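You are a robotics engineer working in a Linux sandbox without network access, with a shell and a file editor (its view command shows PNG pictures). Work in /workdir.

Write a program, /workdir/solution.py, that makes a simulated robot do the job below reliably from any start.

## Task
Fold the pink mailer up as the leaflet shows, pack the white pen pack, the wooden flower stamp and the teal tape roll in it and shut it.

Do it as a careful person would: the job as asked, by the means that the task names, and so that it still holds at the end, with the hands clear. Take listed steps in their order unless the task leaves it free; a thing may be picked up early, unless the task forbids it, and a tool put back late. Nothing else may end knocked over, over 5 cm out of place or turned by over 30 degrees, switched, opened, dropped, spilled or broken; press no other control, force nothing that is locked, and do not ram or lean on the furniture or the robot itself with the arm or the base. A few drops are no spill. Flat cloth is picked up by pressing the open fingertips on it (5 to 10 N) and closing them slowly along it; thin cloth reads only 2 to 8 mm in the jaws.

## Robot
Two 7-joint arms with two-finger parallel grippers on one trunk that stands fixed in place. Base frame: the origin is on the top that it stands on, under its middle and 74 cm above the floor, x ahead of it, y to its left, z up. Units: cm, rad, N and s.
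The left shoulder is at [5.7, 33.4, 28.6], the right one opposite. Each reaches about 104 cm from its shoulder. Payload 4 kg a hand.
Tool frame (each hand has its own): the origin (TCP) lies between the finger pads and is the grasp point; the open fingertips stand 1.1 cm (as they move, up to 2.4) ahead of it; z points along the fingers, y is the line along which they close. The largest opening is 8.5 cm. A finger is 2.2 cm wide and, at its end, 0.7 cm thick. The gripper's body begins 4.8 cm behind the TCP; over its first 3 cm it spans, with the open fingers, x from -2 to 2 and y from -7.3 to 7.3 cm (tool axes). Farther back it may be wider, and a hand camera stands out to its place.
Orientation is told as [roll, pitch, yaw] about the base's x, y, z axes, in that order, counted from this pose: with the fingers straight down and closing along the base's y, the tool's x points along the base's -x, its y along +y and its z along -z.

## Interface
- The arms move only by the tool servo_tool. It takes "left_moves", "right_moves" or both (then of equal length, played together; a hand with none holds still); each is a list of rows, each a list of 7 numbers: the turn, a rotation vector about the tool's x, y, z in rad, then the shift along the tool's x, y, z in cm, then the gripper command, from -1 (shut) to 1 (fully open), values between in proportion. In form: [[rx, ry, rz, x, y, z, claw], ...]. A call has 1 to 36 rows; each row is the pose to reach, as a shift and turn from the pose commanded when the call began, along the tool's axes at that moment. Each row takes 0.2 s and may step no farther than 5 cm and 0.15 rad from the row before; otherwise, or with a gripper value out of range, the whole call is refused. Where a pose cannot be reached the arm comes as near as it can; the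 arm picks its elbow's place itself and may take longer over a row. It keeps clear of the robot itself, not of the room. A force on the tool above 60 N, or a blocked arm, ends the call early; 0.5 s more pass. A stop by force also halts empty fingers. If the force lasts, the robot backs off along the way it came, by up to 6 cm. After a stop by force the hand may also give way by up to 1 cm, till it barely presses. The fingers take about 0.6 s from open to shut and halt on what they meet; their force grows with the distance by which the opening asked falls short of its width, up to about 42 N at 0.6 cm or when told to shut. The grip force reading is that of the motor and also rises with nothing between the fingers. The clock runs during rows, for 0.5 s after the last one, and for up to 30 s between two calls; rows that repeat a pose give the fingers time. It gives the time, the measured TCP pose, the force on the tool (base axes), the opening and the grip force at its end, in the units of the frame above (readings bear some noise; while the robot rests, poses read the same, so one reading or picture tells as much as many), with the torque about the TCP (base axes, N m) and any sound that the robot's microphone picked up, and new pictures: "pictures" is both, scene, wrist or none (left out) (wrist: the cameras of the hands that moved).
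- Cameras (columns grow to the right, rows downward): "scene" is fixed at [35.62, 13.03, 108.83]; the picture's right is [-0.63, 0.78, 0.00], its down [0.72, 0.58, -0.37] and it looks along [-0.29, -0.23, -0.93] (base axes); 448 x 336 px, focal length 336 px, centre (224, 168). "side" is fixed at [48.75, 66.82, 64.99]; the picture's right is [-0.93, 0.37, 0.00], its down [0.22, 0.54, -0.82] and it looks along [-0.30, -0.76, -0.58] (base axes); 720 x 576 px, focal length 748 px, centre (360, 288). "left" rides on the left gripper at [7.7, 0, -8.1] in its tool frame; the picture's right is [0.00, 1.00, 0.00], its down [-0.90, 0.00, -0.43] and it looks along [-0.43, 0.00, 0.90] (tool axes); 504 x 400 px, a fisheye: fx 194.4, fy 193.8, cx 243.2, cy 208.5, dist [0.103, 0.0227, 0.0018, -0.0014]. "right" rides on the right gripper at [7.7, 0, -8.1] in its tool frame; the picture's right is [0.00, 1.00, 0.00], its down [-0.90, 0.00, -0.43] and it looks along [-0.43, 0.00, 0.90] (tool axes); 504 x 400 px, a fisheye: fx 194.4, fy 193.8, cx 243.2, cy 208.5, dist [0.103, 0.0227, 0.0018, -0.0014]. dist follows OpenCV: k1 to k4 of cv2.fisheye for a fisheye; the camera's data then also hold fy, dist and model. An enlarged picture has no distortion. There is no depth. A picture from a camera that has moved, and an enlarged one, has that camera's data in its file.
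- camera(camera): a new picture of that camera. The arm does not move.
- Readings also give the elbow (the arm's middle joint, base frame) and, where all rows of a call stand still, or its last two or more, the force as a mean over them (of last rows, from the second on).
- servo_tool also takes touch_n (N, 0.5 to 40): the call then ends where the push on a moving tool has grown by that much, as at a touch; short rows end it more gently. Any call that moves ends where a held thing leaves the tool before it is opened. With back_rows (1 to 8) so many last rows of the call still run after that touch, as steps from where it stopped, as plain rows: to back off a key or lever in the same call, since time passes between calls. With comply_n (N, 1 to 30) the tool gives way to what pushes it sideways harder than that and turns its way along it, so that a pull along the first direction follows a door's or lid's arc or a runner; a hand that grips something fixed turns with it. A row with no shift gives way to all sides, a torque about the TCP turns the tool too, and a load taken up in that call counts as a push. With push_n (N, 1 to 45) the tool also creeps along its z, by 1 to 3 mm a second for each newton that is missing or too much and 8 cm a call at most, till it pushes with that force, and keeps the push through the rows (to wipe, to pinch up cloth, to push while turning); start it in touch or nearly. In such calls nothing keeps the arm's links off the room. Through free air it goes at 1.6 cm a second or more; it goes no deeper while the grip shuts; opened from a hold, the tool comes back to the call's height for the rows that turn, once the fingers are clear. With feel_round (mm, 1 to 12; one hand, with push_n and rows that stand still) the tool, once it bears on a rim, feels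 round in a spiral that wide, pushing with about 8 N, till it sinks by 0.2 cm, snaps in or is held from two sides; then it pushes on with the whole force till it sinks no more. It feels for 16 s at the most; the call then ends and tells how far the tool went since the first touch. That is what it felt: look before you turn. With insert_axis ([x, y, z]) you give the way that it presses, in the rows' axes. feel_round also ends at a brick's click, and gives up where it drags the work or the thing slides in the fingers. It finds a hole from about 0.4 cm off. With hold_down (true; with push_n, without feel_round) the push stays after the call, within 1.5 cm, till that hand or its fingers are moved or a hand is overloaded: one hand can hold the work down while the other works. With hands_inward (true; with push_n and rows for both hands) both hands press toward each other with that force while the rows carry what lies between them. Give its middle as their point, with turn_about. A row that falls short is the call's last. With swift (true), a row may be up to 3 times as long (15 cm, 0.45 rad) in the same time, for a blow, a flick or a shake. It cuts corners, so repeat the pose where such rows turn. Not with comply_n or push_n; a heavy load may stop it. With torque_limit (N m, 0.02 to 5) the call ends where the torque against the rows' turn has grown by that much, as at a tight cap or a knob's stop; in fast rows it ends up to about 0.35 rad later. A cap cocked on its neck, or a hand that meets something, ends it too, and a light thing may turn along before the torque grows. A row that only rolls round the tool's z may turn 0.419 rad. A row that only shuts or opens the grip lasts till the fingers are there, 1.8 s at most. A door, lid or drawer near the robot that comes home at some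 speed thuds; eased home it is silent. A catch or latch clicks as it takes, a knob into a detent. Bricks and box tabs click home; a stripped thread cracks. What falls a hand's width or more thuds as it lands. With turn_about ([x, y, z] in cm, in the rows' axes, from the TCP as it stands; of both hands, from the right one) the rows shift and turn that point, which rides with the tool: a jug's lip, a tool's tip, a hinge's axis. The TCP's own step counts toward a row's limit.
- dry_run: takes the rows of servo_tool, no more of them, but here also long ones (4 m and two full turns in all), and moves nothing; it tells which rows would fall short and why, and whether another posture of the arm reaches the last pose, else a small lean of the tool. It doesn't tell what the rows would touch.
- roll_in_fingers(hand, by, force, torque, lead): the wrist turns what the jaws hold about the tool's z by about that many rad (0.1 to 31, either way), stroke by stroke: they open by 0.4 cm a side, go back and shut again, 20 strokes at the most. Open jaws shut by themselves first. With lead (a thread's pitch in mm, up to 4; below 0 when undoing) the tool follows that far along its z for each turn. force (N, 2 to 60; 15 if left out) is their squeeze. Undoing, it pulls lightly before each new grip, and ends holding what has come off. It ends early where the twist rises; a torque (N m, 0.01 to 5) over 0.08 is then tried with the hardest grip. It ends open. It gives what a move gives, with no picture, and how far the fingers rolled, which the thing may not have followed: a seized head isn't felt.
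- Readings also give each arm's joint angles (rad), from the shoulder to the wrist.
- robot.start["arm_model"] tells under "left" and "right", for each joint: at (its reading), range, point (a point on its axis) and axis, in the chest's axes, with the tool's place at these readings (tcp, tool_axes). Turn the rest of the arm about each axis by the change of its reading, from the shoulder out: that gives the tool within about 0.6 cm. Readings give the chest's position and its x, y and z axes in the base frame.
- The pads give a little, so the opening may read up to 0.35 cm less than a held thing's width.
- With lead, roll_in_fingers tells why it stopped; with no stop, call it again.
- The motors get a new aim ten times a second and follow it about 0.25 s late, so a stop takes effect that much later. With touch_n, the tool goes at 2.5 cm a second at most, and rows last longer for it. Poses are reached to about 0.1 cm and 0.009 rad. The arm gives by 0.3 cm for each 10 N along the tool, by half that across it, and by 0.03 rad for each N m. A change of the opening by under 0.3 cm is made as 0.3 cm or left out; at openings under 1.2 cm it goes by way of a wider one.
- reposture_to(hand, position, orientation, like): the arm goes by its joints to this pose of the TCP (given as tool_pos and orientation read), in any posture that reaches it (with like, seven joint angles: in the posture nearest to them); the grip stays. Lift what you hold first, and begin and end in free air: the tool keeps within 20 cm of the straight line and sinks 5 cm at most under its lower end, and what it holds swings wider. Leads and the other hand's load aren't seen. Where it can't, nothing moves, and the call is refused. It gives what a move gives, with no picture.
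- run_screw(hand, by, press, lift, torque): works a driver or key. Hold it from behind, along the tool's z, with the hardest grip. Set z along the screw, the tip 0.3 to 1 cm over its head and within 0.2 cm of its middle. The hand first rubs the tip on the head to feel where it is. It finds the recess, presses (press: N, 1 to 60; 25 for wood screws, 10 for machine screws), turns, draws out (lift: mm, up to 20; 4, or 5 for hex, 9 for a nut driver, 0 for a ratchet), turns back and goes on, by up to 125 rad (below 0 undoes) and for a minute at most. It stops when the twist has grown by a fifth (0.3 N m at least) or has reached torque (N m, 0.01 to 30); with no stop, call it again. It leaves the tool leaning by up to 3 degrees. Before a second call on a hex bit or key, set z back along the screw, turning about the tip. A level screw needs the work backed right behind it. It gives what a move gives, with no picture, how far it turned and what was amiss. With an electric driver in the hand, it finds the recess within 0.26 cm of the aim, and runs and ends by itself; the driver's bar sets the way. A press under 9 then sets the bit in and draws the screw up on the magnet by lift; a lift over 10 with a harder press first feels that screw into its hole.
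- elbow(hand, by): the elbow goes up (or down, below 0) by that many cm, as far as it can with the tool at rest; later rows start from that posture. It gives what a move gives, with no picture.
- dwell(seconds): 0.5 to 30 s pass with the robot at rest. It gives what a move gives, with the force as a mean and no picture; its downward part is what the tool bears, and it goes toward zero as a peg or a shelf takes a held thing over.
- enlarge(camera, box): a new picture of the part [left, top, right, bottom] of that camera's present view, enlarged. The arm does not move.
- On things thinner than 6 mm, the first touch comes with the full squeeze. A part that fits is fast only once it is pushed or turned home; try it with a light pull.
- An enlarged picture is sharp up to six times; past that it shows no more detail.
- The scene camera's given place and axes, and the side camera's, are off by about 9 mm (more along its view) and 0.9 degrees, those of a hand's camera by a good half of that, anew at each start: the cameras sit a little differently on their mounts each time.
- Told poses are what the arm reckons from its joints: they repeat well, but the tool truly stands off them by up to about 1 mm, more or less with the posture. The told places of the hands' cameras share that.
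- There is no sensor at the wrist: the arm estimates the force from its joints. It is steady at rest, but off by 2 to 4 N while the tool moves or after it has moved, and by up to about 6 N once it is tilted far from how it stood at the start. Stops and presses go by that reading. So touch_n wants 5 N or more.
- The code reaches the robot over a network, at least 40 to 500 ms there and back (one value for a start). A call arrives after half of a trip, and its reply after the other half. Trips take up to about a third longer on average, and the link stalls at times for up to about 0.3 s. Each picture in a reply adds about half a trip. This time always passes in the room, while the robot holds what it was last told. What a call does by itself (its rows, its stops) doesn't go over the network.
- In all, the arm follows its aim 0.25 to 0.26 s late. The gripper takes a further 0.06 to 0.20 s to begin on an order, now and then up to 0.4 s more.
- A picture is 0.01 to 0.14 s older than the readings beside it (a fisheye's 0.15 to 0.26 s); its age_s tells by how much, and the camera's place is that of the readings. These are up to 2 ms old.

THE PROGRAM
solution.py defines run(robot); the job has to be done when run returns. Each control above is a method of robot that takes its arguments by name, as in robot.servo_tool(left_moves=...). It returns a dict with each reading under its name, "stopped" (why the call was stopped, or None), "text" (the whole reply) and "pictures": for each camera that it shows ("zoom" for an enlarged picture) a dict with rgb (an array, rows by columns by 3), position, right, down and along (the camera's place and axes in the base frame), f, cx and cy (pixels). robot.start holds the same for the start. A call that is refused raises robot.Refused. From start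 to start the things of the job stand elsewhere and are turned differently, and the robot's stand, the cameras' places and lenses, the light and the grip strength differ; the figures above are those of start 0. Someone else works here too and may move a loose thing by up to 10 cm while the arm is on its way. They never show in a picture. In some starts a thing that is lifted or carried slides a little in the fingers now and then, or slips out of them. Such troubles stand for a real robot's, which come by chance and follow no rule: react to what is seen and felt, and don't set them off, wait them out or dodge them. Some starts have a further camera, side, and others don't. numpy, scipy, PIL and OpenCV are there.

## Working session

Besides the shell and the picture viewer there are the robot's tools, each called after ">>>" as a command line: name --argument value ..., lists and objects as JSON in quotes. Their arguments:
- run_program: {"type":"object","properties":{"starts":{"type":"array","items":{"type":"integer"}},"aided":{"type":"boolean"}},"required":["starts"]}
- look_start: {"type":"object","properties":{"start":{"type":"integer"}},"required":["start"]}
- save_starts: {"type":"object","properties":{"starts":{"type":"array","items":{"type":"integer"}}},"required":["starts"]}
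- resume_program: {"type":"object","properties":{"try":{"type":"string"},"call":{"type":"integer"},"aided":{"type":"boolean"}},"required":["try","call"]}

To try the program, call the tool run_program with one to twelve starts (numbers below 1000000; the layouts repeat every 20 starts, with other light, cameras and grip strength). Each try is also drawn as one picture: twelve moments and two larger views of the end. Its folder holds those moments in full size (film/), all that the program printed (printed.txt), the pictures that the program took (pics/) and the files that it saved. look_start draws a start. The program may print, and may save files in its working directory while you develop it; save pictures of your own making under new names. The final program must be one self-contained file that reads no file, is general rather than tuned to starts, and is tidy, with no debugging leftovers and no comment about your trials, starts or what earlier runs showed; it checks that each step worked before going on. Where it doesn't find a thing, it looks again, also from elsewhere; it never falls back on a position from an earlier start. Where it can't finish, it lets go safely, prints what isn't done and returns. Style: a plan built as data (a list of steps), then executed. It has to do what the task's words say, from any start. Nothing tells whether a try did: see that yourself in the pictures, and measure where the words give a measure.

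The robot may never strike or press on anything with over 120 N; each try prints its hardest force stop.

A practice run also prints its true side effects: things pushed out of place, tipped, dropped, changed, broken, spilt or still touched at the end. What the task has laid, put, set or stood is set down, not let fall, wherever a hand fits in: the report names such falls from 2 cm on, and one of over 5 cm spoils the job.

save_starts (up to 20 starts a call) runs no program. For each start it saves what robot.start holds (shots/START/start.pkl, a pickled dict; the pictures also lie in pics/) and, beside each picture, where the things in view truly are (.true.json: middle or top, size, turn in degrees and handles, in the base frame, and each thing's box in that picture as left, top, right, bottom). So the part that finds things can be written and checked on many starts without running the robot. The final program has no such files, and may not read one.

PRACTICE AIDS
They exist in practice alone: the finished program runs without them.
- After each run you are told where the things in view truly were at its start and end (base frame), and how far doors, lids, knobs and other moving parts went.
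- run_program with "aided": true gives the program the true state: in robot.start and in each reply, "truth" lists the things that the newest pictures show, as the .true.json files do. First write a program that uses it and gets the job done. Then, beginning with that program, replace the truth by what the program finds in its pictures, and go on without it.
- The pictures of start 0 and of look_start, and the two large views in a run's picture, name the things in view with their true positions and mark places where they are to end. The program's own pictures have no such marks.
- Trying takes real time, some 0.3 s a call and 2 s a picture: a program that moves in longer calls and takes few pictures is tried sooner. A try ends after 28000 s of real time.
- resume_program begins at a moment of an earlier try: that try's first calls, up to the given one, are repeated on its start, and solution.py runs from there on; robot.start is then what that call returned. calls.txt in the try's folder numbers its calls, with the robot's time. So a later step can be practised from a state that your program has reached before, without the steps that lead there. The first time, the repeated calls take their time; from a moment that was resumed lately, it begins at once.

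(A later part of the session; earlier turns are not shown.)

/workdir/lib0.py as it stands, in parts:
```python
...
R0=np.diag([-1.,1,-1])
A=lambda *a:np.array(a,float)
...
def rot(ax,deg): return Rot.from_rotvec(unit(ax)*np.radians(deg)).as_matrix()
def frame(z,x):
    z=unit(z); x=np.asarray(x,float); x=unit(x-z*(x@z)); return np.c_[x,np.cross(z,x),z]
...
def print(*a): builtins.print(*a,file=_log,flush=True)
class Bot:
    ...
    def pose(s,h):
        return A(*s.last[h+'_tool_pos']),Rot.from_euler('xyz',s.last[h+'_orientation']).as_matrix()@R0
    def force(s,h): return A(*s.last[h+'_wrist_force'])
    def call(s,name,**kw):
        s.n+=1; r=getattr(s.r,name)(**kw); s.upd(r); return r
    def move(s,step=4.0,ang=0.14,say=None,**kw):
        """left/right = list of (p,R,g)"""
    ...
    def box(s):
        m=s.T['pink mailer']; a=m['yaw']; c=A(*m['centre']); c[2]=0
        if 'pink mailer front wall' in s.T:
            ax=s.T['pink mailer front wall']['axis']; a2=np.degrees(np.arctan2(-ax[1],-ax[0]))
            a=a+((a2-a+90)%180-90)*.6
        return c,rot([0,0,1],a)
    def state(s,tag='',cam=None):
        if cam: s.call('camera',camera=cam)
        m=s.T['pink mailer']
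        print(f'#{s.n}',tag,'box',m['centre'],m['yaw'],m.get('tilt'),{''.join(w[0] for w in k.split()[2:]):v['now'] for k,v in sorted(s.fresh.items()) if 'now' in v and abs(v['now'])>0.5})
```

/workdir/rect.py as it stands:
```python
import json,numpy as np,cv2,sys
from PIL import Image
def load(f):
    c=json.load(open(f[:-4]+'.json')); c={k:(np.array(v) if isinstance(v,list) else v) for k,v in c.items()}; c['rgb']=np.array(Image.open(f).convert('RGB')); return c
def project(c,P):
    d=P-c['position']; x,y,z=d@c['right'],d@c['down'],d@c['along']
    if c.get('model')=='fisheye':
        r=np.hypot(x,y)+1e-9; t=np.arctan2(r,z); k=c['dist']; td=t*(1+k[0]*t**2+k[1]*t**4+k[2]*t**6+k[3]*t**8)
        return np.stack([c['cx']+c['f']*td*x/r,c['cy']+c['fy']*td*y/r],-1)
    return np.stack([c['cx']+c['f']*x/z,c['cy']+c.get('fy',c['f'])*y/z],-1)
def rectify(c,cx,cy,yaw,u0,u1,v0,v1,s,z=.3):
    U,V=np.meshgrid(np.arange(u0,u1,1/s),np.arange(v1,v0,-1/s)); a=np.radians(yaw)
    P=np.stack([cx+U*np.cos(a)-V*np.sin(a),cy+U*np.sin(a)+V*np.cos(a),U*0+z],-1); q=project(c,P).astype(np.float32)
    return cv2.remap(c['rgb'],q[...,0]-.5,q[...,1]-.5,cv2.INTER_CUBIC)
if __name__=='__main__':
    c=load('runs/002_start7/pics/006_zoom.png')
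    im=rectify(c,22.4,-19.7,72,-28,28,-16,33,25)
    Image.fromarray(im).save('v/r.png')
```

```bash
cd /workdir; cat > e2.py <<'E'
def run(robot):
    t0=time.time()
    b=Bot(robot)
    V={342.9:0,285.1:1,213.4:2,367.6:3}[robot.start['pictures']['scene']['f']]
    c,M=b.box(); W=lambda p:c+M@A(*p); D=lambda *p:M@A(*p); L=lambda p:M.T@(p-c)
    tip=lambda p,R:(W(p)-2.4*R[:,2],R,-1)
    Z=A(0,0,1); off=A(-1.1,0,2.4)
    edge=lambda p,R:(W(p)-R@off,R,-1)
    def where(h,tag=''):
        p,R=b.pose(h); e=L(p+R@off); m=b.T['pink mailer']
        print(b.n,b.last['time_s'],tag,'at',e,'F',M.T@b.force(h),m['tilt'],{''.join(w[0] for w in k.split()[2:]):v['now'] for k,v in sorted(b.fresh.items()) if 'now' in v and abs(v['now'])>0.9}); return e
    def P(H,o,a,r,t=0):
        s,cs=np.sin(np.radians(a)),np.cos(np.radians(a)); return H+o*(r*cs+t*s)+Z*(r*s-t*cs)
    def lift(h,H,o,Lp,top=42):
        R=frame(-Z,M@o)
        b.move(**{h:[edge(H+o*(Lp+.8)+Z*z,R) for z in (3,.6,0,-.15,-.15)]})
        b.move(**{h:edge(H+o*(Lp-.6)-Z*.15,R)},step=.1,touch_n=5)
        r=(where(h,'touch')-H)@o-.2
        b.move(**{h:[edge(P(H,o,a,r)-Z*.15,R) for a in (0,0,1,2,4,6,9,12,16,20,25,30,36,top)]}); where(h,'lifted')
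        R=frame(M@(-.6*o-Z),M@o)
        b.move(**{h:[edge(P(H,o,top-5,r)+o*2,None or b.cmd[h][1]),edge(H+o*(Lp+.6)+Z*2.5,R),edge(H+o*(Lp+.6)+Z*1.05,R)]}); where(h,'released')
        up=lambda a,r=Lp-1.2,R=R:edge(P(H,o,a,r,.15),R)
        a0=np.degrees(1.2/Lp)
        b.move(**{h:[up(a0,Lp),up(a0+4,Lp-.4),up(a0+10,Lp-.7),up(35,Lp-1),up(45)]}); where(h,'under')
        return up
    def hold(h,p,R):
        b.move(**{h:[tip(p+Z*4,R),tip(p+Z*.9,R)]})
        b.move(**{h:[(None,)]*4},push_n=15,hold_down=True,insert_axis=[float(x) for x in R.T@-Z],say='hold')
    def fast(**kw): b.move(step=12,ang=.42,swift=True,**kw)
    if V in (0,1):
        Rl=frame(D(-.3,-.45,-1),A(-1,0,0))
        fast(left=[tip((5,4.4,20),Rl),tip((5,4.4,8),Rl)],right=[(A(42,-22,22),rot(Z,-130)@R0,-1),edge((3,-13,8),frame(-Z,D(0,-1,0)))])
        hold('left',A(5,3.5,0),Rl); b.state(cam='scene'); c,M=b.box()
        H,o=A(3,-5.15,.15),A(0,-1,0)
        up=lift('right',H,o,7.2)
        R=frame(-Z,M@o)
        def probe(top,t):
            b.move(right=[up(a,R=R if a>100 else frame(M@(-.4*o-Z),M@o)) for a in list(range(60,top,15))+[top]]); where('right','top')
            if t: b.call('dwell',seconds=t); where('right','held')
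            b.move(right=[up(a,R=R if a>100 else frame(M@(-.4*o-Z),M@o)) for a in list(range(top,55,-20))+[55]]); where('right','free')
        if V==0:
            for t in (0,3,10,30): probe(135,t)
        else:
            for top,t in ((150,0),(160,0),(170,0),(170,10)): probe(top,t)
    if V==2:
        Rr=frame(D(.4,.3,-1),D(-1,0,0))
        fast(left=[(A(45,20,22),rot(Z,100)@R0,-1),edge((25,2.5,8),frame(-Z,D(1,0,0)))],right=[tip((0,0,20),Rr),tip((0,0,8),Rr)])
        Rr=frame(D(0,.5,-1),D(-1,0,0))
        hold('right',A(-1,0,0),Rr); b.state(cam='scene'); c,M=b.box()
        H,o=A(17,2.5,.15),A(1,0,0)
        up=lift('left',H,o,7.45); b.state(cam='side')
        R=b.cmd['left'][1]
        def chain(a1,a2,r):
            p=P(A(9.33,2.5,.15),o,a1,7.3); p=P(p,o,a1+a2/2,.68); return P(p,o,a1+a2,r,.15)
        b.move(left=[edge(chain(a,40,r),R) for a,r in ((5,6),(15,5.5),(30,5),(45,4.5))]); where('left','45')
        R=frame(-Z,M@o)
        b.move(left=[edge(chain(a,a2,4),R) for a,a2 in ((60,50),(75,60),(90,70))]); where('left','90')
        b.move(left=[edge(chain(a,a2,4),R) for a,a2 in ((90,80),(90,90))]); where('left','90')
        b.state(cam='side')
        for a2 in (110,130,150):
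            b.move(left=[edge(chain(90,a2,4)-o*2.2*(a2-90)/60,R)]); where('left',a2)
        b.state(cam='side')
        b.move(left=(b.cmd['left'][0]+Z*14,)); where('left','free')
    if V==3:
        Rr=frame(D(0,.5,-1),D(-1,0,0))
        fast(left=[(A(45,20,22),rot(Z,100)@R0,-1),edge((16,-8,8),frame(-Z,D(1,0,0)))],right=[tip((0,-8,20),Rr),tip((0,-8,8),Rr)])
        hold('right',A(0,-8,0),Rr); b.state(cam='scene'); c,M=b.box()
        H,o=A(9,-8,.15),A(1,0,0)
        up=lift('left',H,o,4.85,55); b.state(cam='side')
        R=frame(-Z,M@o)
        def probe(top,t,lo):
            b.move(left=[up(a) for a in list(range(45,top,15))+[top]]); where('left','top')
            if t: b.call('dwell',seconds=t); where('left','held')
            b.move(left=[up(a) for a in list(range(top,lo,-20))+[lo]]); where('left','free')
        for top,t in ((90,0),(120,0),(140,0),(140,8)): probe(top,t,25)
    print(time.time()-t0)
E
cat lib0.py e2.py > solution.py
cat > last.sh <<'E'
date; for d in $(ls -d runs/* | tail -${1:-1}); do echo $d; cat $d/log.txt | cut -c1-${2:-220}; tail -5 $d/printed.txt | cut -c1-300; done
E
```

```text
(no output)
```

>>> run_program --starts '[22,42,62,82]' --aided true

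```text
start 22: the program ran to its end; ended at 90 s after 20 calls; force stops 0; side effects: mailer is still touched; picture: runs/011_start22/film.png
truly, at the start (base frame, cm): pink mailer middle [22.9, -7.5, 0.2], turned 24.0 degrees; white pen pack middle [39.6, 27.8, 1.8], turned 35.0 degrees; pink mailer inside top [22.7, -7.1, 0.3], turned 24.0 degrees; wooden flower stamp middle [45.2, 16.2, 1.8], turned 125.0 degrees; teal tape roll middle [52.4, 11.8, 1.7], turned 35.0 degrees; order board middle [44.1, 21.3, 0.5], turned 35.0 degrees; pink mailer right front ear middle [36.7, -10.8, 0.2], turned to -0.0 degrees (shut 90.0, open 0.0); pink mailer right wall top middle [38.4, -0.6, 0.2], turned to 0.0 degrees (shut 90.0, open 0.0); pink mailer right inner wall middle [41.9, 1.0, 0.2], turned to 0.0 degrees (shut 90.0, open 0.0); pink mailer right outer wall middle [34.7, -2.2, 0.2], turned to -0.0 degrees (shut 90.0, open 0.0); pink mailer front wall middle [26.5, -15.5, 0.2], turned to -0.0 degrees (shut 90.0, open 0.0); yellow t-shirt middle [26.4, 45.8, 2.2], its own corners (two of the hem, then the upper outer ends) [[31.6, 43.9, 0.3], [25.7, 45.6, 0.2], [28.4, 52.4, 0.1], [21.4, 34.5, 0.1]], the middle of its top edge [20.7, 46.5, 0.2], 22% lying open; pink mailer right lid wing middle [25.7, 12.8, 0.2], turned to 0.0 degrees (shut 90.0, open 0.0); pink mailer right back ear middle [29.6, 5.0, 0.2], turned to 0.0 degrees (shut 90.0, open 0.0); pink mailer back wall middle [19.3, 0.5, 0.2], turned to -0.0 degrees (shut 90.0, open 0.0); pink mailer left front ear middle [16.1, -20.0, 0.2], turned to -0.0 degrees (shut 90.0, open 0.0)
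truly, at the end (base frame, cm): pink mailer middle [22.7, -7.0, 0.2], turned 24.0 degrees; white pen pack middle [39.6, 27.8, 1.8], turned 35.0 degrees; pink mailer inside top [22.6, -6.6, 0.3], turned 24.0 degrees; wooden flower stamp middle [45.2, 16.2, 1.8], turned 125.0 degrees; teal tape roll middle [52.4, 11.8, 1.7], turned 35.0 degrees; pink mailer front wall middle [25.1, -12.5, 3.7], turned to 76.8 degrees (shut 90.0, open 0.0); pink mailer right back ear middle [29.6, 5.4, 0.2], turned to 0.2 degrees (shut 90.0, open 0.0); pink mailer back wall middle [19.2, 1.1, 0.2], turned to 0.0 degrees (shut 90.0, open 0.0); pink mailer right outer wall middle [34.6, -1.8, 0.2], turned to 0.3 degrees (shut 90.0, open 0.0); pink mailer right front ear middle [35.4, -7.9, 3.6], turned to -0.0 degrees (shut 90.0, open 0.0); pink mailer right wall top middle [38.3, -0.2, 0.2], turned to -0.1 degrees (shut 90.0, open 0.0); pink mailer right lid wing middle [25.7, 13.2, 0.2], turned to 0.1 degrees (shut 90.0, open 0.0); pink mailer lid middle [15.7, 9.0, 0.2], turned to -0.0 degrees (shut 90.0, open 0.0); pink mailer left front ear middle [14.8, -17.0, 3.6], turned to 0.0 degrees (shut 90.0, open 0.0); pink mailer right inner wall middle [41.8, 1.4, 0.2], turned to -0.1 degrees (shut 90.0, open 0.0); pink mailer left back ear middle [8.9, -3.6, 0.2], turned to 0.0 degrees (shut 90.0, open 0.0)
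truly, parts that move: pink mailer right front ear turns from 90 (shut) to 0 (open) degrees: -0 at the start, -0 to -0 on the way, -0 at the end; pink mailer right wall top turns from 90 (shut) to 0 (open) degrees: 0 at the start, -0.1 to 0 on the way, -0.1 at the end; pink mailer right inner wall turns from 90 (shut) to 0 (open) degrees: 0 at the start, -0.1 to 0 on the way, -0.1 at the end; pink mailer right outer wall turns from 90 (shut) to 0 (open) degrees: -0 at the start, -0 to 0.4 on the way, 0.3 at the end; pink mailer front wall turns from 90 (shut) to 0 (open) degrees: -0 at the start, -0 to 130.4 on the way, 76.8 at the end; pink mailer right lid wing turns from 90 (shut) to 0 (open) degrees: 0 at the start, 0 to 0.1 on the way, 0.1 at the end; pink mailer right back ear turns from 90 (shut) to 0 (open) degrees: 0 at the start, 0 to 0.2 on the way, 0.2 at the end; pink mailer back wall turns from 90 (shut) to 0 (open) degrees: -0 at the start, -0 to -0 on the way, 0 at the end

start 42: the program ran to its end; ended at 55 s after 18 calls; force stops 0; side effects: mailer is still touched; picture: runs/011_start42/film.png
truly, at the start (base frame, cm): pink mailer middle [22.9, -7.5, 0.2], turned 24.0 degrees; white pen pack middle [39.6, 27.8, 1.8], turned 35.0 degrees; pink mailer inside top [22.7, -7.1, 0.3], turned 24.0 degrees; wooden flower stamp middle [45.2, 16.2, 1.8], turned 125.0 degrees; teal tape roll middle [52.4, 11.8, 1.7], turned 35.0 degrees; order board middle [44.1, 21.3, 0.5], turned 35.0 degrees; pink mailer right front ear middle [36.7, -10.8, 0.2], turned to -0.0 degrees (shut 90.0, open 0.0); pink mailer right inner wall middle [41.9, 1.0, 0.2], turned to 0.0 degrees (shut 90.0, open 0.0); pink mailer right wall top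 middle [38.4, -0.6, 0.2], turned to 0.0 degrees (shut 90.0, open 0.0); pink mailer right outer wall middle [34.7, -2.2, 0.2], turned to -0.0 degrees (shut 90.0, open 0.0); pink mailer front wall middle [26.5, -15.5, 0.2], turned to -0.0 degrees (shut 90.0, open 0.0); pink mailer right lid wing middle [25.7, 12.8, 0.2], turned to 0.0 degrees (shut 90.0, open 0.0); pink mailer right back ear middle [29.6, 5.0, 0.2], turned to 0.0 degrees (shut 90.0, open 0.0); yellow t-shirt middle [26.4, 45.8, 2.2], its own corners (two of the hem, then the upper outer ends) [[31.6, 43.9, 0.3], [25.7, 45.6, 0.2], [28.4, 52.4, 0.1], [21.4, 34.5, 0.1]], the middle of its top edge [20.7, 46.5, 0.2], 22% lying open; pink mailer back wall middle [19.3, 0.5, 0.2], turned to -0.0 degrees (shut 90.0, open 0.0); pink mailer left front ear middle [16.1, -20.0, 0.2], turned to -0.0 degrees (shut 90.0, open 0.0)
truly, at the end (base frame, cm): pink mailer middle [22.9, -7.5, 0.2], turned 24.0 degrees; white pen pack middle [39.6, 27.8, 1.8], turned 35.0 degrees; pink mailer inside top [22.7, -7.1, 0.3], turned 24.0 degrees; wooden flower stamp middle [45.2, 16.2, 1.8], turned 125.0 degrees; teal tape roll middle [52.4, 11.8, 1.7], turned 35.0 degrees; pink mailer right back ear middle [29.6, 5.0, 0.2], turned to 0.0 degrees (shut 90.0, open 0.0); pink mailer front wall middle [26.4, -15.5, 0.2], turned to -0.0 degrees (shut 90.0, open 0.0); pink mailer back wall middle [19.3, 0.6, 0.2], turned to 0.0 degrees (shut 90.0, open 0.0); pink mailer right outer wall middle [34.7, -2.2, 0.2], turned to 0.0 degrees (shut 90.0, open 0.0); pink mailer right front ear middle [36.7, -10.8, 0.2], turned to 0.0 degrees (shut 90.0, open 0.0); pink mailer right wall top middle [38.4, -0.6, 0.2], turned to -0.0 degrees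 (shut 90.0, open 0.0); pink mailer right lid wing middle [25.8, 12.8, 0.2], turned to 0.0 degrees (shut 90.0, open 0.0); pink mailer lid middle [15.8, 8.4, 0.2], turned to -0.0 degrees (shut 90.0, open 0.0); pink mailer left front ear middle [16.1, -20.0, 0.2], turned to -0.0 degrees (shut 90.0, open 0.0); pink mailer right inner wall middle [41.9, 1.0, 0.2], turned to -0.0 degrees (shut 90.0, open 0.0); pink mailer left back ear middle [9.0, -4.2, 0.2], turned to 0.0 degrees (shut 90.0, open 0.0)
truly, parts that move: pink mailer right front ear turns from 90 (shut) to 0 (open) degrees: -0 at the start, -0 to -0 on the way, 0 at the end; pink mailer right inner wall turns from 90 (shut) to 0 (open) degrees: 0 at the start, 0 to 0 on the way, -0 at the end; pink mailer right wall top turns from 90 (shut) to 0 (open) degrees: 0 at the start, 0 to 0 on the way, -0 at the end; pink mailer right outer wall turns from 90 (shut) to 0 (open) degrees: -0 at the start, -0 to -0 on the way, 0 at the end; pink mailer front wall turns from 90 (shut) to 0 (open) degrees: -0 at the start, -0 to -0 on the way, -0 at the end; pink mailer right lid wing turns from 90 (shut) to 0 (open) degrees: 0 at the start, 0 to 0 on the way, 0 at the end; pink mailer right back ear turns from 90 (shut) to 0 (open) degrees: 0 at the start, 0 to 0 on the way, 0 at the end; pink mailer back wall turns from 90 (shut) to 0 (open) degrees: -0 at the start, -0 to -0 on the way, 0 at the end

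start 62: the program ran to its end; ended at 25 s after 19 calls; force stops 0; side effects: none; picture: runs/011_start62/film.png
truly, at the start (base frame, cm): pink mailer middle [22.9, -7.5, 0.2], turned 24.0 degrees; white pen pack middle [39.6, 27.8, 1.8], turned 35.0 degrees; pink mailer inside top [22.7, -7.1, 0.3], turned 24.0 degrees; wooden flower stamp middle [45.2, 16.2, 1.8], turned 125.0 degrees; teal tape roll middle [52.4, 11.8, 1.7], turned 35.0 degrees; pink mailer right front ear middle [36.7, -10.8, 0.2], turned to -0.0 degrees (shut 90.0, open 0.0); pink mailer right wall top middle [38.4, -0.6, 0.2], turned to 0.0 degrees (shut 90.0, open 0.0); pink mailer right outer wall middle [34.7, -2.2, 0.2], turned to -0.0 degrees (shut 90.0, open 0.0); pink mailer right inner wall middle [41.9, 1.0, 0.2], turned to 0.0 degrees (shut 90.0, open 0.0); pink mailer front wall middle [26.5, -15.5, 0.2], turned to -0.0 degrees (shut 90.0, open 0.0); order board middle [44.1, 21.3, 0.5], turned 35.0 degrees; pink mailer right back ear middle [29.6, 5.0, 0.2], turned to 0.0 degrees (shut 90.0, open 0.0); pink mailer back wall middle [19.3, 0.5, 0.2], turned to -0.0 degrees (shut 90.0, open 0.0); pink mailer left front ear middle [16.1, -20.0, 0.2], turned to -0.0 degrees (shut 90.0, open 0.0); yellow t-shirt middle [26.4, 45.8, 2.2], its own corners (two of the hem, then the upper outer ends) [[31.6, 43.9, 0.3], [25.7, 45.6, 0.2], [28.4, 52.4, 0.1], [21.4, 34.5, 0.1]], the middle of its top edge [20.7, 46.5, 0.2], 22% lying open; pink mailer right lid wing middle [25.7, 12.8, 0.2], turned to 0.0 degrees (shut 90.0, open 0.0)
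truly, at the end (base frame, cm): pink mailer middle [22.9, -7.5, 0.2], turned 24.0 degrees; white pen pack middle [39.6, 27.8, 1.8], turned 35.0 degrees; pink mailer inside top [22.7, -7.1, 0.3], turned 24.0 degrees; wooden flower stamp middle [45.2, 16.2, 1.8], turned 125.0 degrees; teal tape roll middle [52.4, 11.8, 1.7], turned 35.0 degrees; pink mailer front wall middle [26.5, -15.5, 0.2], turned to -0.0 degrees (shut 90.0, open 0.0); pink mailer back wall middle [19.3, 0.5, 0.2], turned to -0.0 degrees (shut 90.0, open 0.0); pink mailer left outer wall middle [11.0, -12.8, 0.2], turned to -0.0 degrees (shut 90.0, open 0.0); pink mailer right outer wall middle [34.7, -2.2, 0.2], turned to -0.0 degrees (shut 90.0, open 0.0); pink mailer left front ear middle [16.1, -20.0, 0.2], turned to -0.0 degrees (shut 90.0, open 0.0); pink mailer right front ear middle [36.7, -10.8, 0.2], turned to -0.0 degrees (shut 90.0, open 0.0); pink mailer right back ear middle [29.6, 5.0, 0.2], turned to 0.0 degrees (shut 90.0, open 0.0); pink mailer left back ear middle [9.1, -4.2, 0.2], turned to 0.0 degrees (shut 90.0, open 0.0); pink mailer right wall top middle [38.4, -0.6, 0.2], turned to 0.0 degrees (shut 90.0, open 0.0); pink mailer left wall top middle [7.4, -14.4, 0.2], turned to 0.0 degrees (shut 90.0, open 0.0); pink mailer lid middle [15.7, 8.4, 0.2], turned to -0.0 degrees (shut 90.0, open 0.0)
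truly, parts that move: pink mailer right front ear turns from 90 (shut) to 0 (open) degrees: -0 at the start, -0 to -0 on the way, -0 at the end; pink mailer right wall top turns from 90 (shut) to 0 (open) degrees: 0 at the start, 0 to 0 on the way, 0 at the end; pink mailer right outer wall turns from 90 (shut) to 0 (open) degrees: -0 at the start, -0 to -0 on the way, -0 at the end; pink mailer right inner wall turns from 90 (shut) to 0 (open) degrees: 0 at the start, 0 to 0 on the way, 0 at the end; pink mailer front wall turns from 90 (shut) to 0 (open) degrees: -0 at the start, -0 to -0 on the way, -0 at the end; pink mailer right back ear turns from 90 (shut) to 0 (open) degrees: 0 at the start, 0 to 0 on the way, 0 at the end; pink mailer back wall turns from 90 (shut) to 0 (open) degrees: -0 at the start, -0 to -0 on the way, -0 at the end; pink mailer left front ear turns from 90 (shut) to 0 (open) degrees: -0 at the start, -0 to -0 on the way, -0 at the end

start 82: the program ran to its end; ended at 49 s after 19 calls; force stops 0; side effects: mailer front is still touched; picture: runs/011_start82/film.png
truly, at the start (base frame, cm): pink mailer middle [22.9, -7.5, 0.2], turned 24.0 degrees; white pen pack middle [39.6, 27.8, 1.8], turned 35.0 degrees; pink mailer inside top [22.7, -7.1, 0.3], turned 24.0 degrees; wooden flower stamp middle [45.2, 16.2, 1.8], turned 125.0 degrees; teal tape roll middle [52.5, 11.8, 1.7], turned 35.0 degrees; order board middle [44.1, 21.2, 0.5], turned 35.0 degrees; pink mailer right front ear middle [36.7, -10.8, 0.2], turned to -0.0 degrees (shut 90.0, open 0.0); pink mailer right wall top middle [38.4, -0.6, 0.2], turned to 0.0 degrees (shut 90.0, open 0.0); pink mailer right inner wall middle [41.9, 1.0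, 0.2], turned to 0.0 degrees (shut 90.0, open 0.0); pink mailer right outer wall middle [34.7, -2.2, 0.2], turned to -0.0 degrees (shut 90.0, open 0.0); yellow t-shirt middle [26.4, 45.7, 2.2], its own corners (two of the hem, then the upper outer ends) [[31.6, 43.8, 0.3], [25.7, 45.6, 0.2], [28.5, 52.4, 0.1], [21.4, 34.5, 0.1]], the middle of its top edge [20.7, 46.5, 0.2], 22% lying open; pink mailer front wall middle [26.5, -15.5, 0.2], turned to -0.0 degrees (shut 90.0, open 0.0); pink mailer right lid wing middle [25.7, 12.8, 0.2], turned to 0.0 degrees (shut 90.0, open 0.0); pink mailer right back ear middle [29.6, 5.0, 0.2], turned to 0.0 degrees (shut 90.0, open 0.0); pink mailer back wall middle [19.3, 0.5, 0.2], turned to -0.0 degrees (shut 90.0, open 0.0); pink mailer left front ear middle [16.1, -20.0, 0.2], turned to -0.0 degrees (shut 90.0, open 0.0)
truly, at the end (base frame, cm): pink mailer middle [22.9, -7.5, 0.2], turned 24.0 degrees; white pen pack middle [39.6, 27.8, 1.8], turned 35.0 degrees; pink mailer inside top [22.7, -7.1, 0.3], turned 24.0 degrees; wooden flower stamp middle [45.2, 16.2, 1.8], turned 125.0 degrees; teal tape roll middle [52.5, 11.8, 1.7], turned 35.0 degrees; pink mailer front wall middle [26.5, -15.5, 0.2], turned to 0.0 degrees (shut 90.0, open 0.0); pink mailer right front ear middle [34.9, -11.6, 2.4], turned to 81.9 degrees (shut 90.0, open 0.0); pink mailer right outer wall middle [34.7, -2.2, 0.2], turned to 0.0 degrees (shut 90.0, open 0.0); pink mailer right wall top middle [38.4, -0.6, 0.2], turned to -0.0 degrees (shut 90.0, open 0.0); pink mailer right inner wall middle [41.9, 1.0, 0.2], turned to -0.0 degrees (shut 90.0, open 0.0); pink mailer left front ear middle [16.1, -20.0, 0.2], turned to 0.0 degrees (shut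 90.0, open 0.0); pink mailer left outer wall middle [11.0, -12.8, 0.2], turned to 0.0 degrees (shut 90.0, open 0.0); pink mailer right back ear middle [29.6, 5.0, 0.2], turned to -0.0 degrees (shut 90.0, open 0.0); pink mailer back wall middle [19.3, 0.5, 0.2], turned to -0.0 degrees (shut 90.0, open 0.0); pink mailer left wall top middle [7.4, -14.4, 0.2], turned to -0.0 degrees (shut 90.0, open 0.0); pink mailer left back ear middle [9.0, -4.2, 0.2], turned to -0.0 degrees (shut 90.0, open 0.0)
truly, parts that move: pink mailer right front ear turns from 90 (shut) to 0 (open) degrees: -0 at the start, -0 to 139.3 on the way, 81.9 at the end; pink mailer right wall top turns from 90 (shut) to 0 (open) degrees: 0 at the start, 0 to 0 on the way, -0 at the end; pink mailer right inner wall turns from 90 (shut) to 0 (open) degrees: 0 at the start, 0 to 0 on the way, -0 at the end; pink mailer right outer wall turns from 90 (shut) to 0 (open) degrees: -0 at the start, -0 to -0 on the way, 0 at the end; pink mailer front wall turns from 90 (shut) to 0 (open) degrees: -0 at the start, -0 to -0 on the way, 0 at the end; pink mailer right lid wing turns from 90 (shut) to 0 (open) degrees: 0 at the start, 0 to 0 on the way, 0 at the end; pink mailer right back ear turns from 90 (shut) to 0 (open) degrees: 0 at the start, 0 to 0 on the way, -0 at the end; pink mailer back wall turns from 90 (shut) to 0 (open) degrees: -0 at the start, -0 to -0 on the way, -0 at the end
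```

```bash
cd /workdir; sh last.sh 4
```

```text
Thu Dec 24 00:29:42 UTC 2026
runs/011_start22
#3 t=7.6 hold left pos [26.16 -1.05  2.48] err [-0.06  0.08 -0.53] 0.005 F [-1.4 -0.7 14.1] w 0.0 
#4  box [22.9, -7.5, 0.2] 24.0 0 {}
#6 t=14.2 None right pos [ 31.17 -18.63   2.39] err [ 0.27 -0.63 -0.01] 0.008 F [ 1.7 -1.7  0.6] w 0.0 stopped in row 12 (right hand): the force on the tool changed by as much as was asked; the commanded pose now 
6 14.2 touch at [  3.   -12.46  -0.02] F [ 0.86 -2.25  0.6 ] 0 {}
7 18.0 lifted at [  2.98 -10.41   4.74] F [-0.89 -1.25  0.3 ] 0 {'fw': 10.1}
8 20.3 released at [  3.03 -12.97   1.27] F [-1.54 -0.74  0.7 ] 0 {'fw': 10.1}
#9 t=22.4 None right pos [ 30.75 -17.55   6.03] err [ 0.33 -0.62  0.25] 0.006 F [  2.7 -14.5   6.3] w 0.0 
9 22.4 under at [  3.05 -10.21   4.53] F [ -3.47 -14.34   6.3 ] 0 {'fw': 36.6}
10 25.3 top at [ 2.9  -1.03  4.64] F [ 0.8 -3.1  1.4] 0 {'fw': 130.1}
11 27.8 free at [ 3.   -8.71  5.02] F [ 0.47 -1.64  2.  ] 0 {'fw': 66.5}
12 30.4 top at [ 2.94 -1.07  4.65] F [-1.33 -1.26  2.7 ] 0 {'fw': 129.8}
13 34.4 held at [ 2.95 -1.11  4.67] F [-0.8  -1.29  2.8 ] 0 {'fw': 129.5}
14 36.8 free at [ 2.97 -8.7   5.02] F [ 0.66 -0.73  0.8 ] 0 {'fw': 74.7}
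15 39.5 top at [ 2.96 -1.05  4.62] F [-0.33 -1.71  3.3 ] 0 {'fw': 130.3}
16 50.5 held at [ 2.95 -1.08  4.62] F [-0.27 -2.07  3.2 ] 0 {'fw': 130.0}
17 53.0 free at [ 3.   -8.76  4.99] F [-0.42 -0.69  1.1 ] 0 {'fw': 76.8}
18 55.7 top at [ 2.95 -1.04  4.61] F [-0.6 -2.8  3. ] 0 {'fw': 130.4}
19 86.7 held at [ 2.95 -1.07  4.64] F [-0.13 -3.23  2.6 ] 0 {'fw': 130.0}
20 89.3 free at [ 2.92 -8.76  5.05] F [-0.61  1.81  0.7 ] 0 {'fw': 76.8}
164.33681440353394
runs/011_start42
#3 t=7.4 hold left pos [26.25 -1.14  2.51] err [ 0.03 -0.01 -0.5 ] 0.01 F [ 0.   4.2 14. ] w 0.0 
#4  box [22.9, -7.5, 0.2] 24.0 0 {}
#6 t=13.1 None right pos [ 31.18 -18.63   2.42] err [ 0.28 -0.63  0.02] 0.001 F [ 1.2 -1.5  0.5] w 0.0 stopped in row 11 (right hand): the force on the tool changed by as much as was asked; the commanded pose now 
6 13.1 touch at [  3.   -12.44   0.02] F [ 0.48 -1.86  0.5 ] 0 {}
7 16.7 lifted at [  3.   -10.4    4.78] F [ 0.26 -0.88 -1.3 ] 0 {}
8 18.8 released at [  3.   -12.93   1.19] F [-1.66  1.18  0.  ] 0 {}
9 20.7 under at [ 2.95 -9.46  4.3 ] F [-2.27  0.8  -1.8 ] 0 {}
10 23.6 top at [ 2.96 -0.02  3.2 ] F [-0.14  0.17  0.9 ] 0 {}
11 26.1 free at [ 2.94 -8.69  5.01] F [-1.44  0.21 -0.2 ] 0 {}
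12 29.0 top at [2.96 0.41 2.31] F [ 0.41 -0.07  0.6 ] 0 {}
13 31.8 free at [ 2.96 -8.69  4.93] F [-0.96  0.54  0.  ] 0 {}
14 34.9 top at [3.01 0.7  1.3 ] F [-0.95 -0.89  1.3 ] 0 {}
15 37.6 free at [ 2.96 -8.69  4.92] F [-0.91  1.39  0.  ] 0 {}
16 40.8 top at [2.95 0.7  1.29] F [-0.77  0.24  1.  ] 0 {}
17 51.6 held at [2.96 0.7  1.32] F [-0.86  0.28  1.  ] 0 {}
18 54.4 free at [ 3.01 -8.74  4.98] F [-2.09  1.7  -1.  ] 0 {}
102.7304208278656
runs/011_start62
#1 t=3.0 None left pos [45.27 14.16 17.32] err [-0.42  8.7   6.92] 1.088 F [ 0.2 -0.1 -0.2] w 0.0 
#1 t=3.0 None right pos [22.37 -8.33 18.69] err [-0.01  0.11  8.54] 0.002 F [ 3.4 -0.5 -1.5] w 0.0 
   >> right hand out of reach, approached as far as the arm can: row 7 (row 7: joint 4, 7 at its end (1 is at the shoulder); short by 1.3 cm and 0.0 rad)
#2 t=3.9 None right pos [22.41 -8.31 18.28] err [-0.02  0.58 15.23] 0.389 F [ 1.3  2.1 -0.7] w 0.0 
   >> right hand out of reach, approached as far as the arm can: row 1 (row 1: joint 4, 7 at its end (1 is at the shoulder); short by 2.7 cm and 0.087 rad)
#3 t=4.8 hold right pos [22.67 -8.22 17.81] err [ 0.26  0.09 -0.47] 0.012 F [ 1.7  0.  -0.8] w 0.0 
   >> right hand out of reach, approached as far as the arm can: row 2 (row 2: joint 4, 7 at its end (1 is at the shoulder); short by 0.0 cm and 0.0 rad)
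#4  box [22.9, -7.5, 0.2] 24.0 0 {}
#5 t=7.9 None left pos [45.9   5.57  3.28] err [-0.02  0.01  0.88] 0.003 F [-5.   1.2 18.3] w 0.0 
#6 t=9.7 None left pos [45.85  5.53  3.28] err [1.21 0.54 0.88] 0.01 F [ 0.1 -2.9  1.8] w 0.0 stopped in row 6 (left hand): the force on the tool changed by as much as was asked; the commanded pose now li
6 9.7 touch at [25.2   2.5   0.87] F [-1.1  -2.69  1.8 ] 0 {}
7 13.0 lifted at [22.94  2.5   5.35] F [-0.86 -2.9   0.5 ] 0 {}
8 14.8 released at [24.94  2.41  1.37] F [-2.65 -1.99  4.5 ] 0 {}
9 16.4 under at [21.54  2.59  4.43] F [-0.9  -2.01  0.3 ] 0 {}
#10  box [22.9, -7.5, 0.2] 24.0 0 {}
11 17.8 45 at [15.36  2.55 10.34] F [ 1.02 -1.88  0.3 ] 0 {}
12 19.6 90 at [5.27 2.53 9.52] F [ 0.54 -2.22 -1.1 ] 0 {}
13 20.6 90 at [4.93 2.51 8.04] F [-1.42 -3.42  0.  ] 0 {}
#14  box [22.9, -7.5, 0.2] 24.0 0 {}
15 21.5 110 at [4.38 2.63 6.57] F [ 1.81 -2.56  0.2 ] 0 {}
16 22.2 130 at [4.03 2.54 5.3 ] F [ 1.02 -1.88 -1.3 ] 0 {}
17 23.0 150 at [4.43 2.62 4.22] F [-0.16 -1.57 -0.5 ] 0 {}
#18  box [22.9, -7.5, 0.2] 24.0 0 {}
19 24.5 free at [ 4.45  2.54 18.26] F [-0.48 -2.3  -1.4 ] 0 {}
44.806761026382446
runs/011_start82
#3 t=7.4 hold right pos [ 26.57 -15.87   2.48] err [-0.04 -0.09 -0.57] 0.005 F [-0.6  0.1 15.8] w 0.0 
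#4  box [22.9, -7.5, 0.2] 24.0 0 {}
#6 t=14.1 None left pos [39.6  -8.74  2.43] err [0.33 0.19 0.03] 0.005 F [0.7 2.6 0.4] w 0.0 stopped in row 15 (left hand): the force on the tool changed by as much as was asked; the commanded pose now l
6 14.1 touch at [13.64 -7.95  0.03] F [1.7  2.09 0.4 ] 0 {}
7 17.8 lifted at [11.88 -8.    3.81] F [3.99 0.84 4.2 ] 0 {'rfe': 52.5}
8 19.9 released at [14.45 -8.03  1.23] F [0.38 1.58 2.4 ] 0 {'rfe': 22.8}
9 21.8 under at [11.68 -8.08  2.62] F [3.24 2.82 0.7 ] 0 {'rfe': 46.9}
#10  box [22.9, -7.5, 0.2] 24.0 0 {'rfe': 47.0}
11 24.1 top at [ 9.16 -8.06  3.82] F [3.81 3.11 2.4 ] 0 {'rfe': 88.0}
12 25.9 free at [12.36 -8.07  1.56] F [0.32 1.94 2.3 ] 0 {'rfe': 43.7}
13 28.1 top at [ 7.29 -8.05  3.39] F [4.25 2.15 2.4 ] 0 {'rfe': 118.5}
14 30.2 free at [12.42 -8.03  1.56] F [0.41 1.9  2.4 ] 0 {'rfe': 60.6}
15 32.7 top at [ 6.27 -8.04  2.62] F [3.49 2.16 2.7 ] 0 {'rfe': 139.3}
16 35.0 free at [12.38 -8.06  1.48] F [0.69 3.74 3.  ] 0 {'rfe': 71.8}
17 37.5 top at [ 6.29 -8.02  2.63] F [2.08 1.7  2.7 ] 0 {'rfe': 139.0}
18 46.3 held at [ 6.32 -8.02  2.65] F [2.32 2.25 2.6 ] 0 {'rfe': 138.5}
19 48.6 free at [12.34 -8.04  1.51] F [0.07 2.6  2.  ] 0 {'rfe': 81.9}
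97.96483016014099
```

```bash
cd /workdir
python3 - <<'E'
from rect import *
import pickle
tiles=[]
for i in range(20):
    c=load(f'shots/{i}/pics/000_scene.png')
    im=rectify(c,0,0,-90,-50,60,-20,70,4,0)  # up = +x, right = -y
    im=np.ascontiguousarray(im)
    for x in range(-10,70,10): cv2.line(im,(0,(70-x)*4),(440,(70-x)*4),(255,255,0) if x==30 else (90,90,255),1)
    for y in range(-50,50,10): cv2.line(im,((50-y)*4,0),((50-y)*4,360),(255,255,0) if y==0 else (90,90,255),1)
    cv2.putText(im,str(i),(5,25),0,.9,(255,255,255),2)
    tiles.append(im)
Image.fromarray(np.vstack([np.hstack(tiles[r*4:r*4+4]) for r in range(5)])).save('v/r.png')
E
```

```text
(no output)
```

View /workdir/v/r.png

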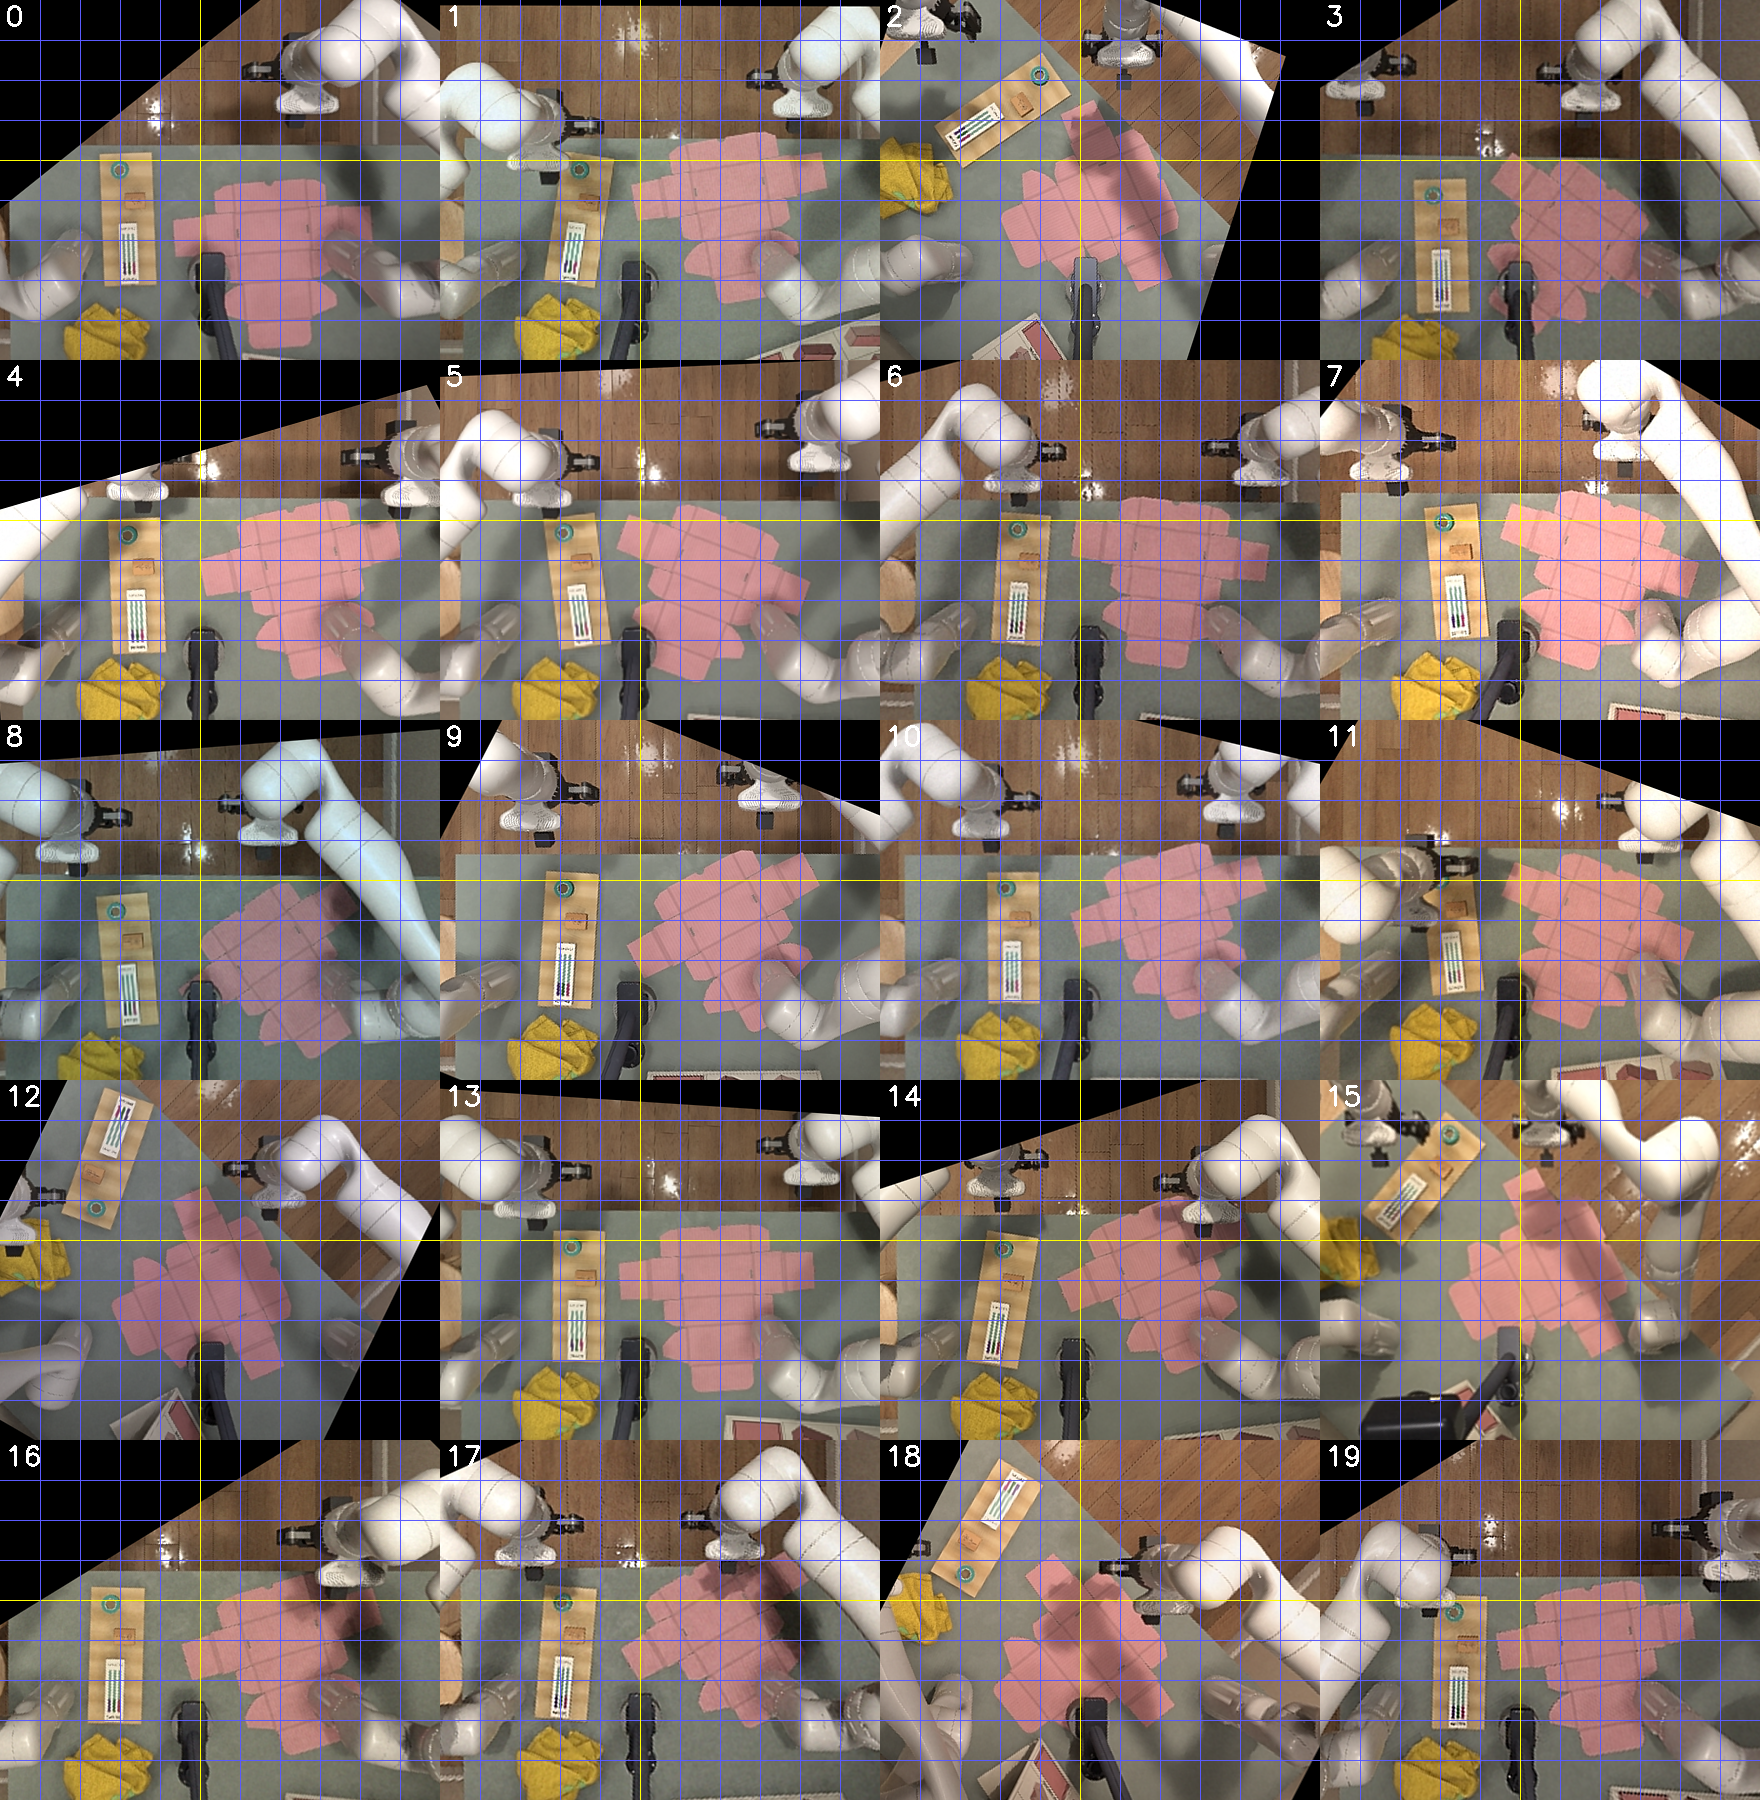

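```bash
cd /workdir; python3 - <<'E'
from rect import *
np.set_printoptions(suppress=True,precision=1)
def hit(c,px,y):
    d=c['along']+c['right']*(px[0]-c['cx'])/c['f']+c['down']*(px[1]-c['cy'])/c['f']
    return c['position']+d*(y-c['position'][1])/d[1]
c=load('shots/0/pics/000_side.png'); tcp=np.array([47.99,25.35,31.48])
for n,px,dy in [('tipL',(148,415),5),('tipR',(177,408),5),('bb top out',(24,225),1.7),('bb bot out',(37,283),1.7),('bb bot in',(75,275),1.7),('cam a',(279,203),1.5),('cam b',(268,237),1.5),('cam c',(225,222),1.5),('cam d',(246,183),-1.5),('vis',(246,180),4)]:
    print(n,(hit(c,px,25.35+dy)-tcp)*[-1,1,-1])
c=load('shots/1/pics/000_side.png')
for px in [(484,335),(540,225),(610,85),(600,30),(520,345)]: print(hit(c,px,0))
im=Image.open('shots/2/pics/000_side.png').crop((180,130,360,300)).resize((900,850),Image.LANCZOS)
im2=Image.open('shots/0/pics/000_side.png').crop((0,130,300,430)).resize((850,850),Image.LANCZOS)
a=np.hstack([np.array(im),np.array(im2)]).astype(float)/255
Image.fromarray((a**.5*255).astype(np.uint8)).resize((1300,632)).save('v/r.png')
E
```

```text
tipL [-0.5  5.   0.4]
tipR [1.3 5.  0.4]
bb top out [ -4.6   1.7 -12.6]
bb bot out [-4.9  1.7 -8.8]
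bb bot in [-2.7  1.7 -8.8]
cam a [  9.9   1.5 -10.9]
cam b [ 9.   1.5 -8.6]
cam c [  6.4   1.5 -10.3]
cam d [  8.6  -1.5 -11.1]
vis [  7.4   4.  -14.2]
[-3.5  0.  12. ]
[-10.1   0.   42.7]
[-16.2   0.   71.6]
[-12.6   0.   80.9]
[-11.5   0.    8.4]
```

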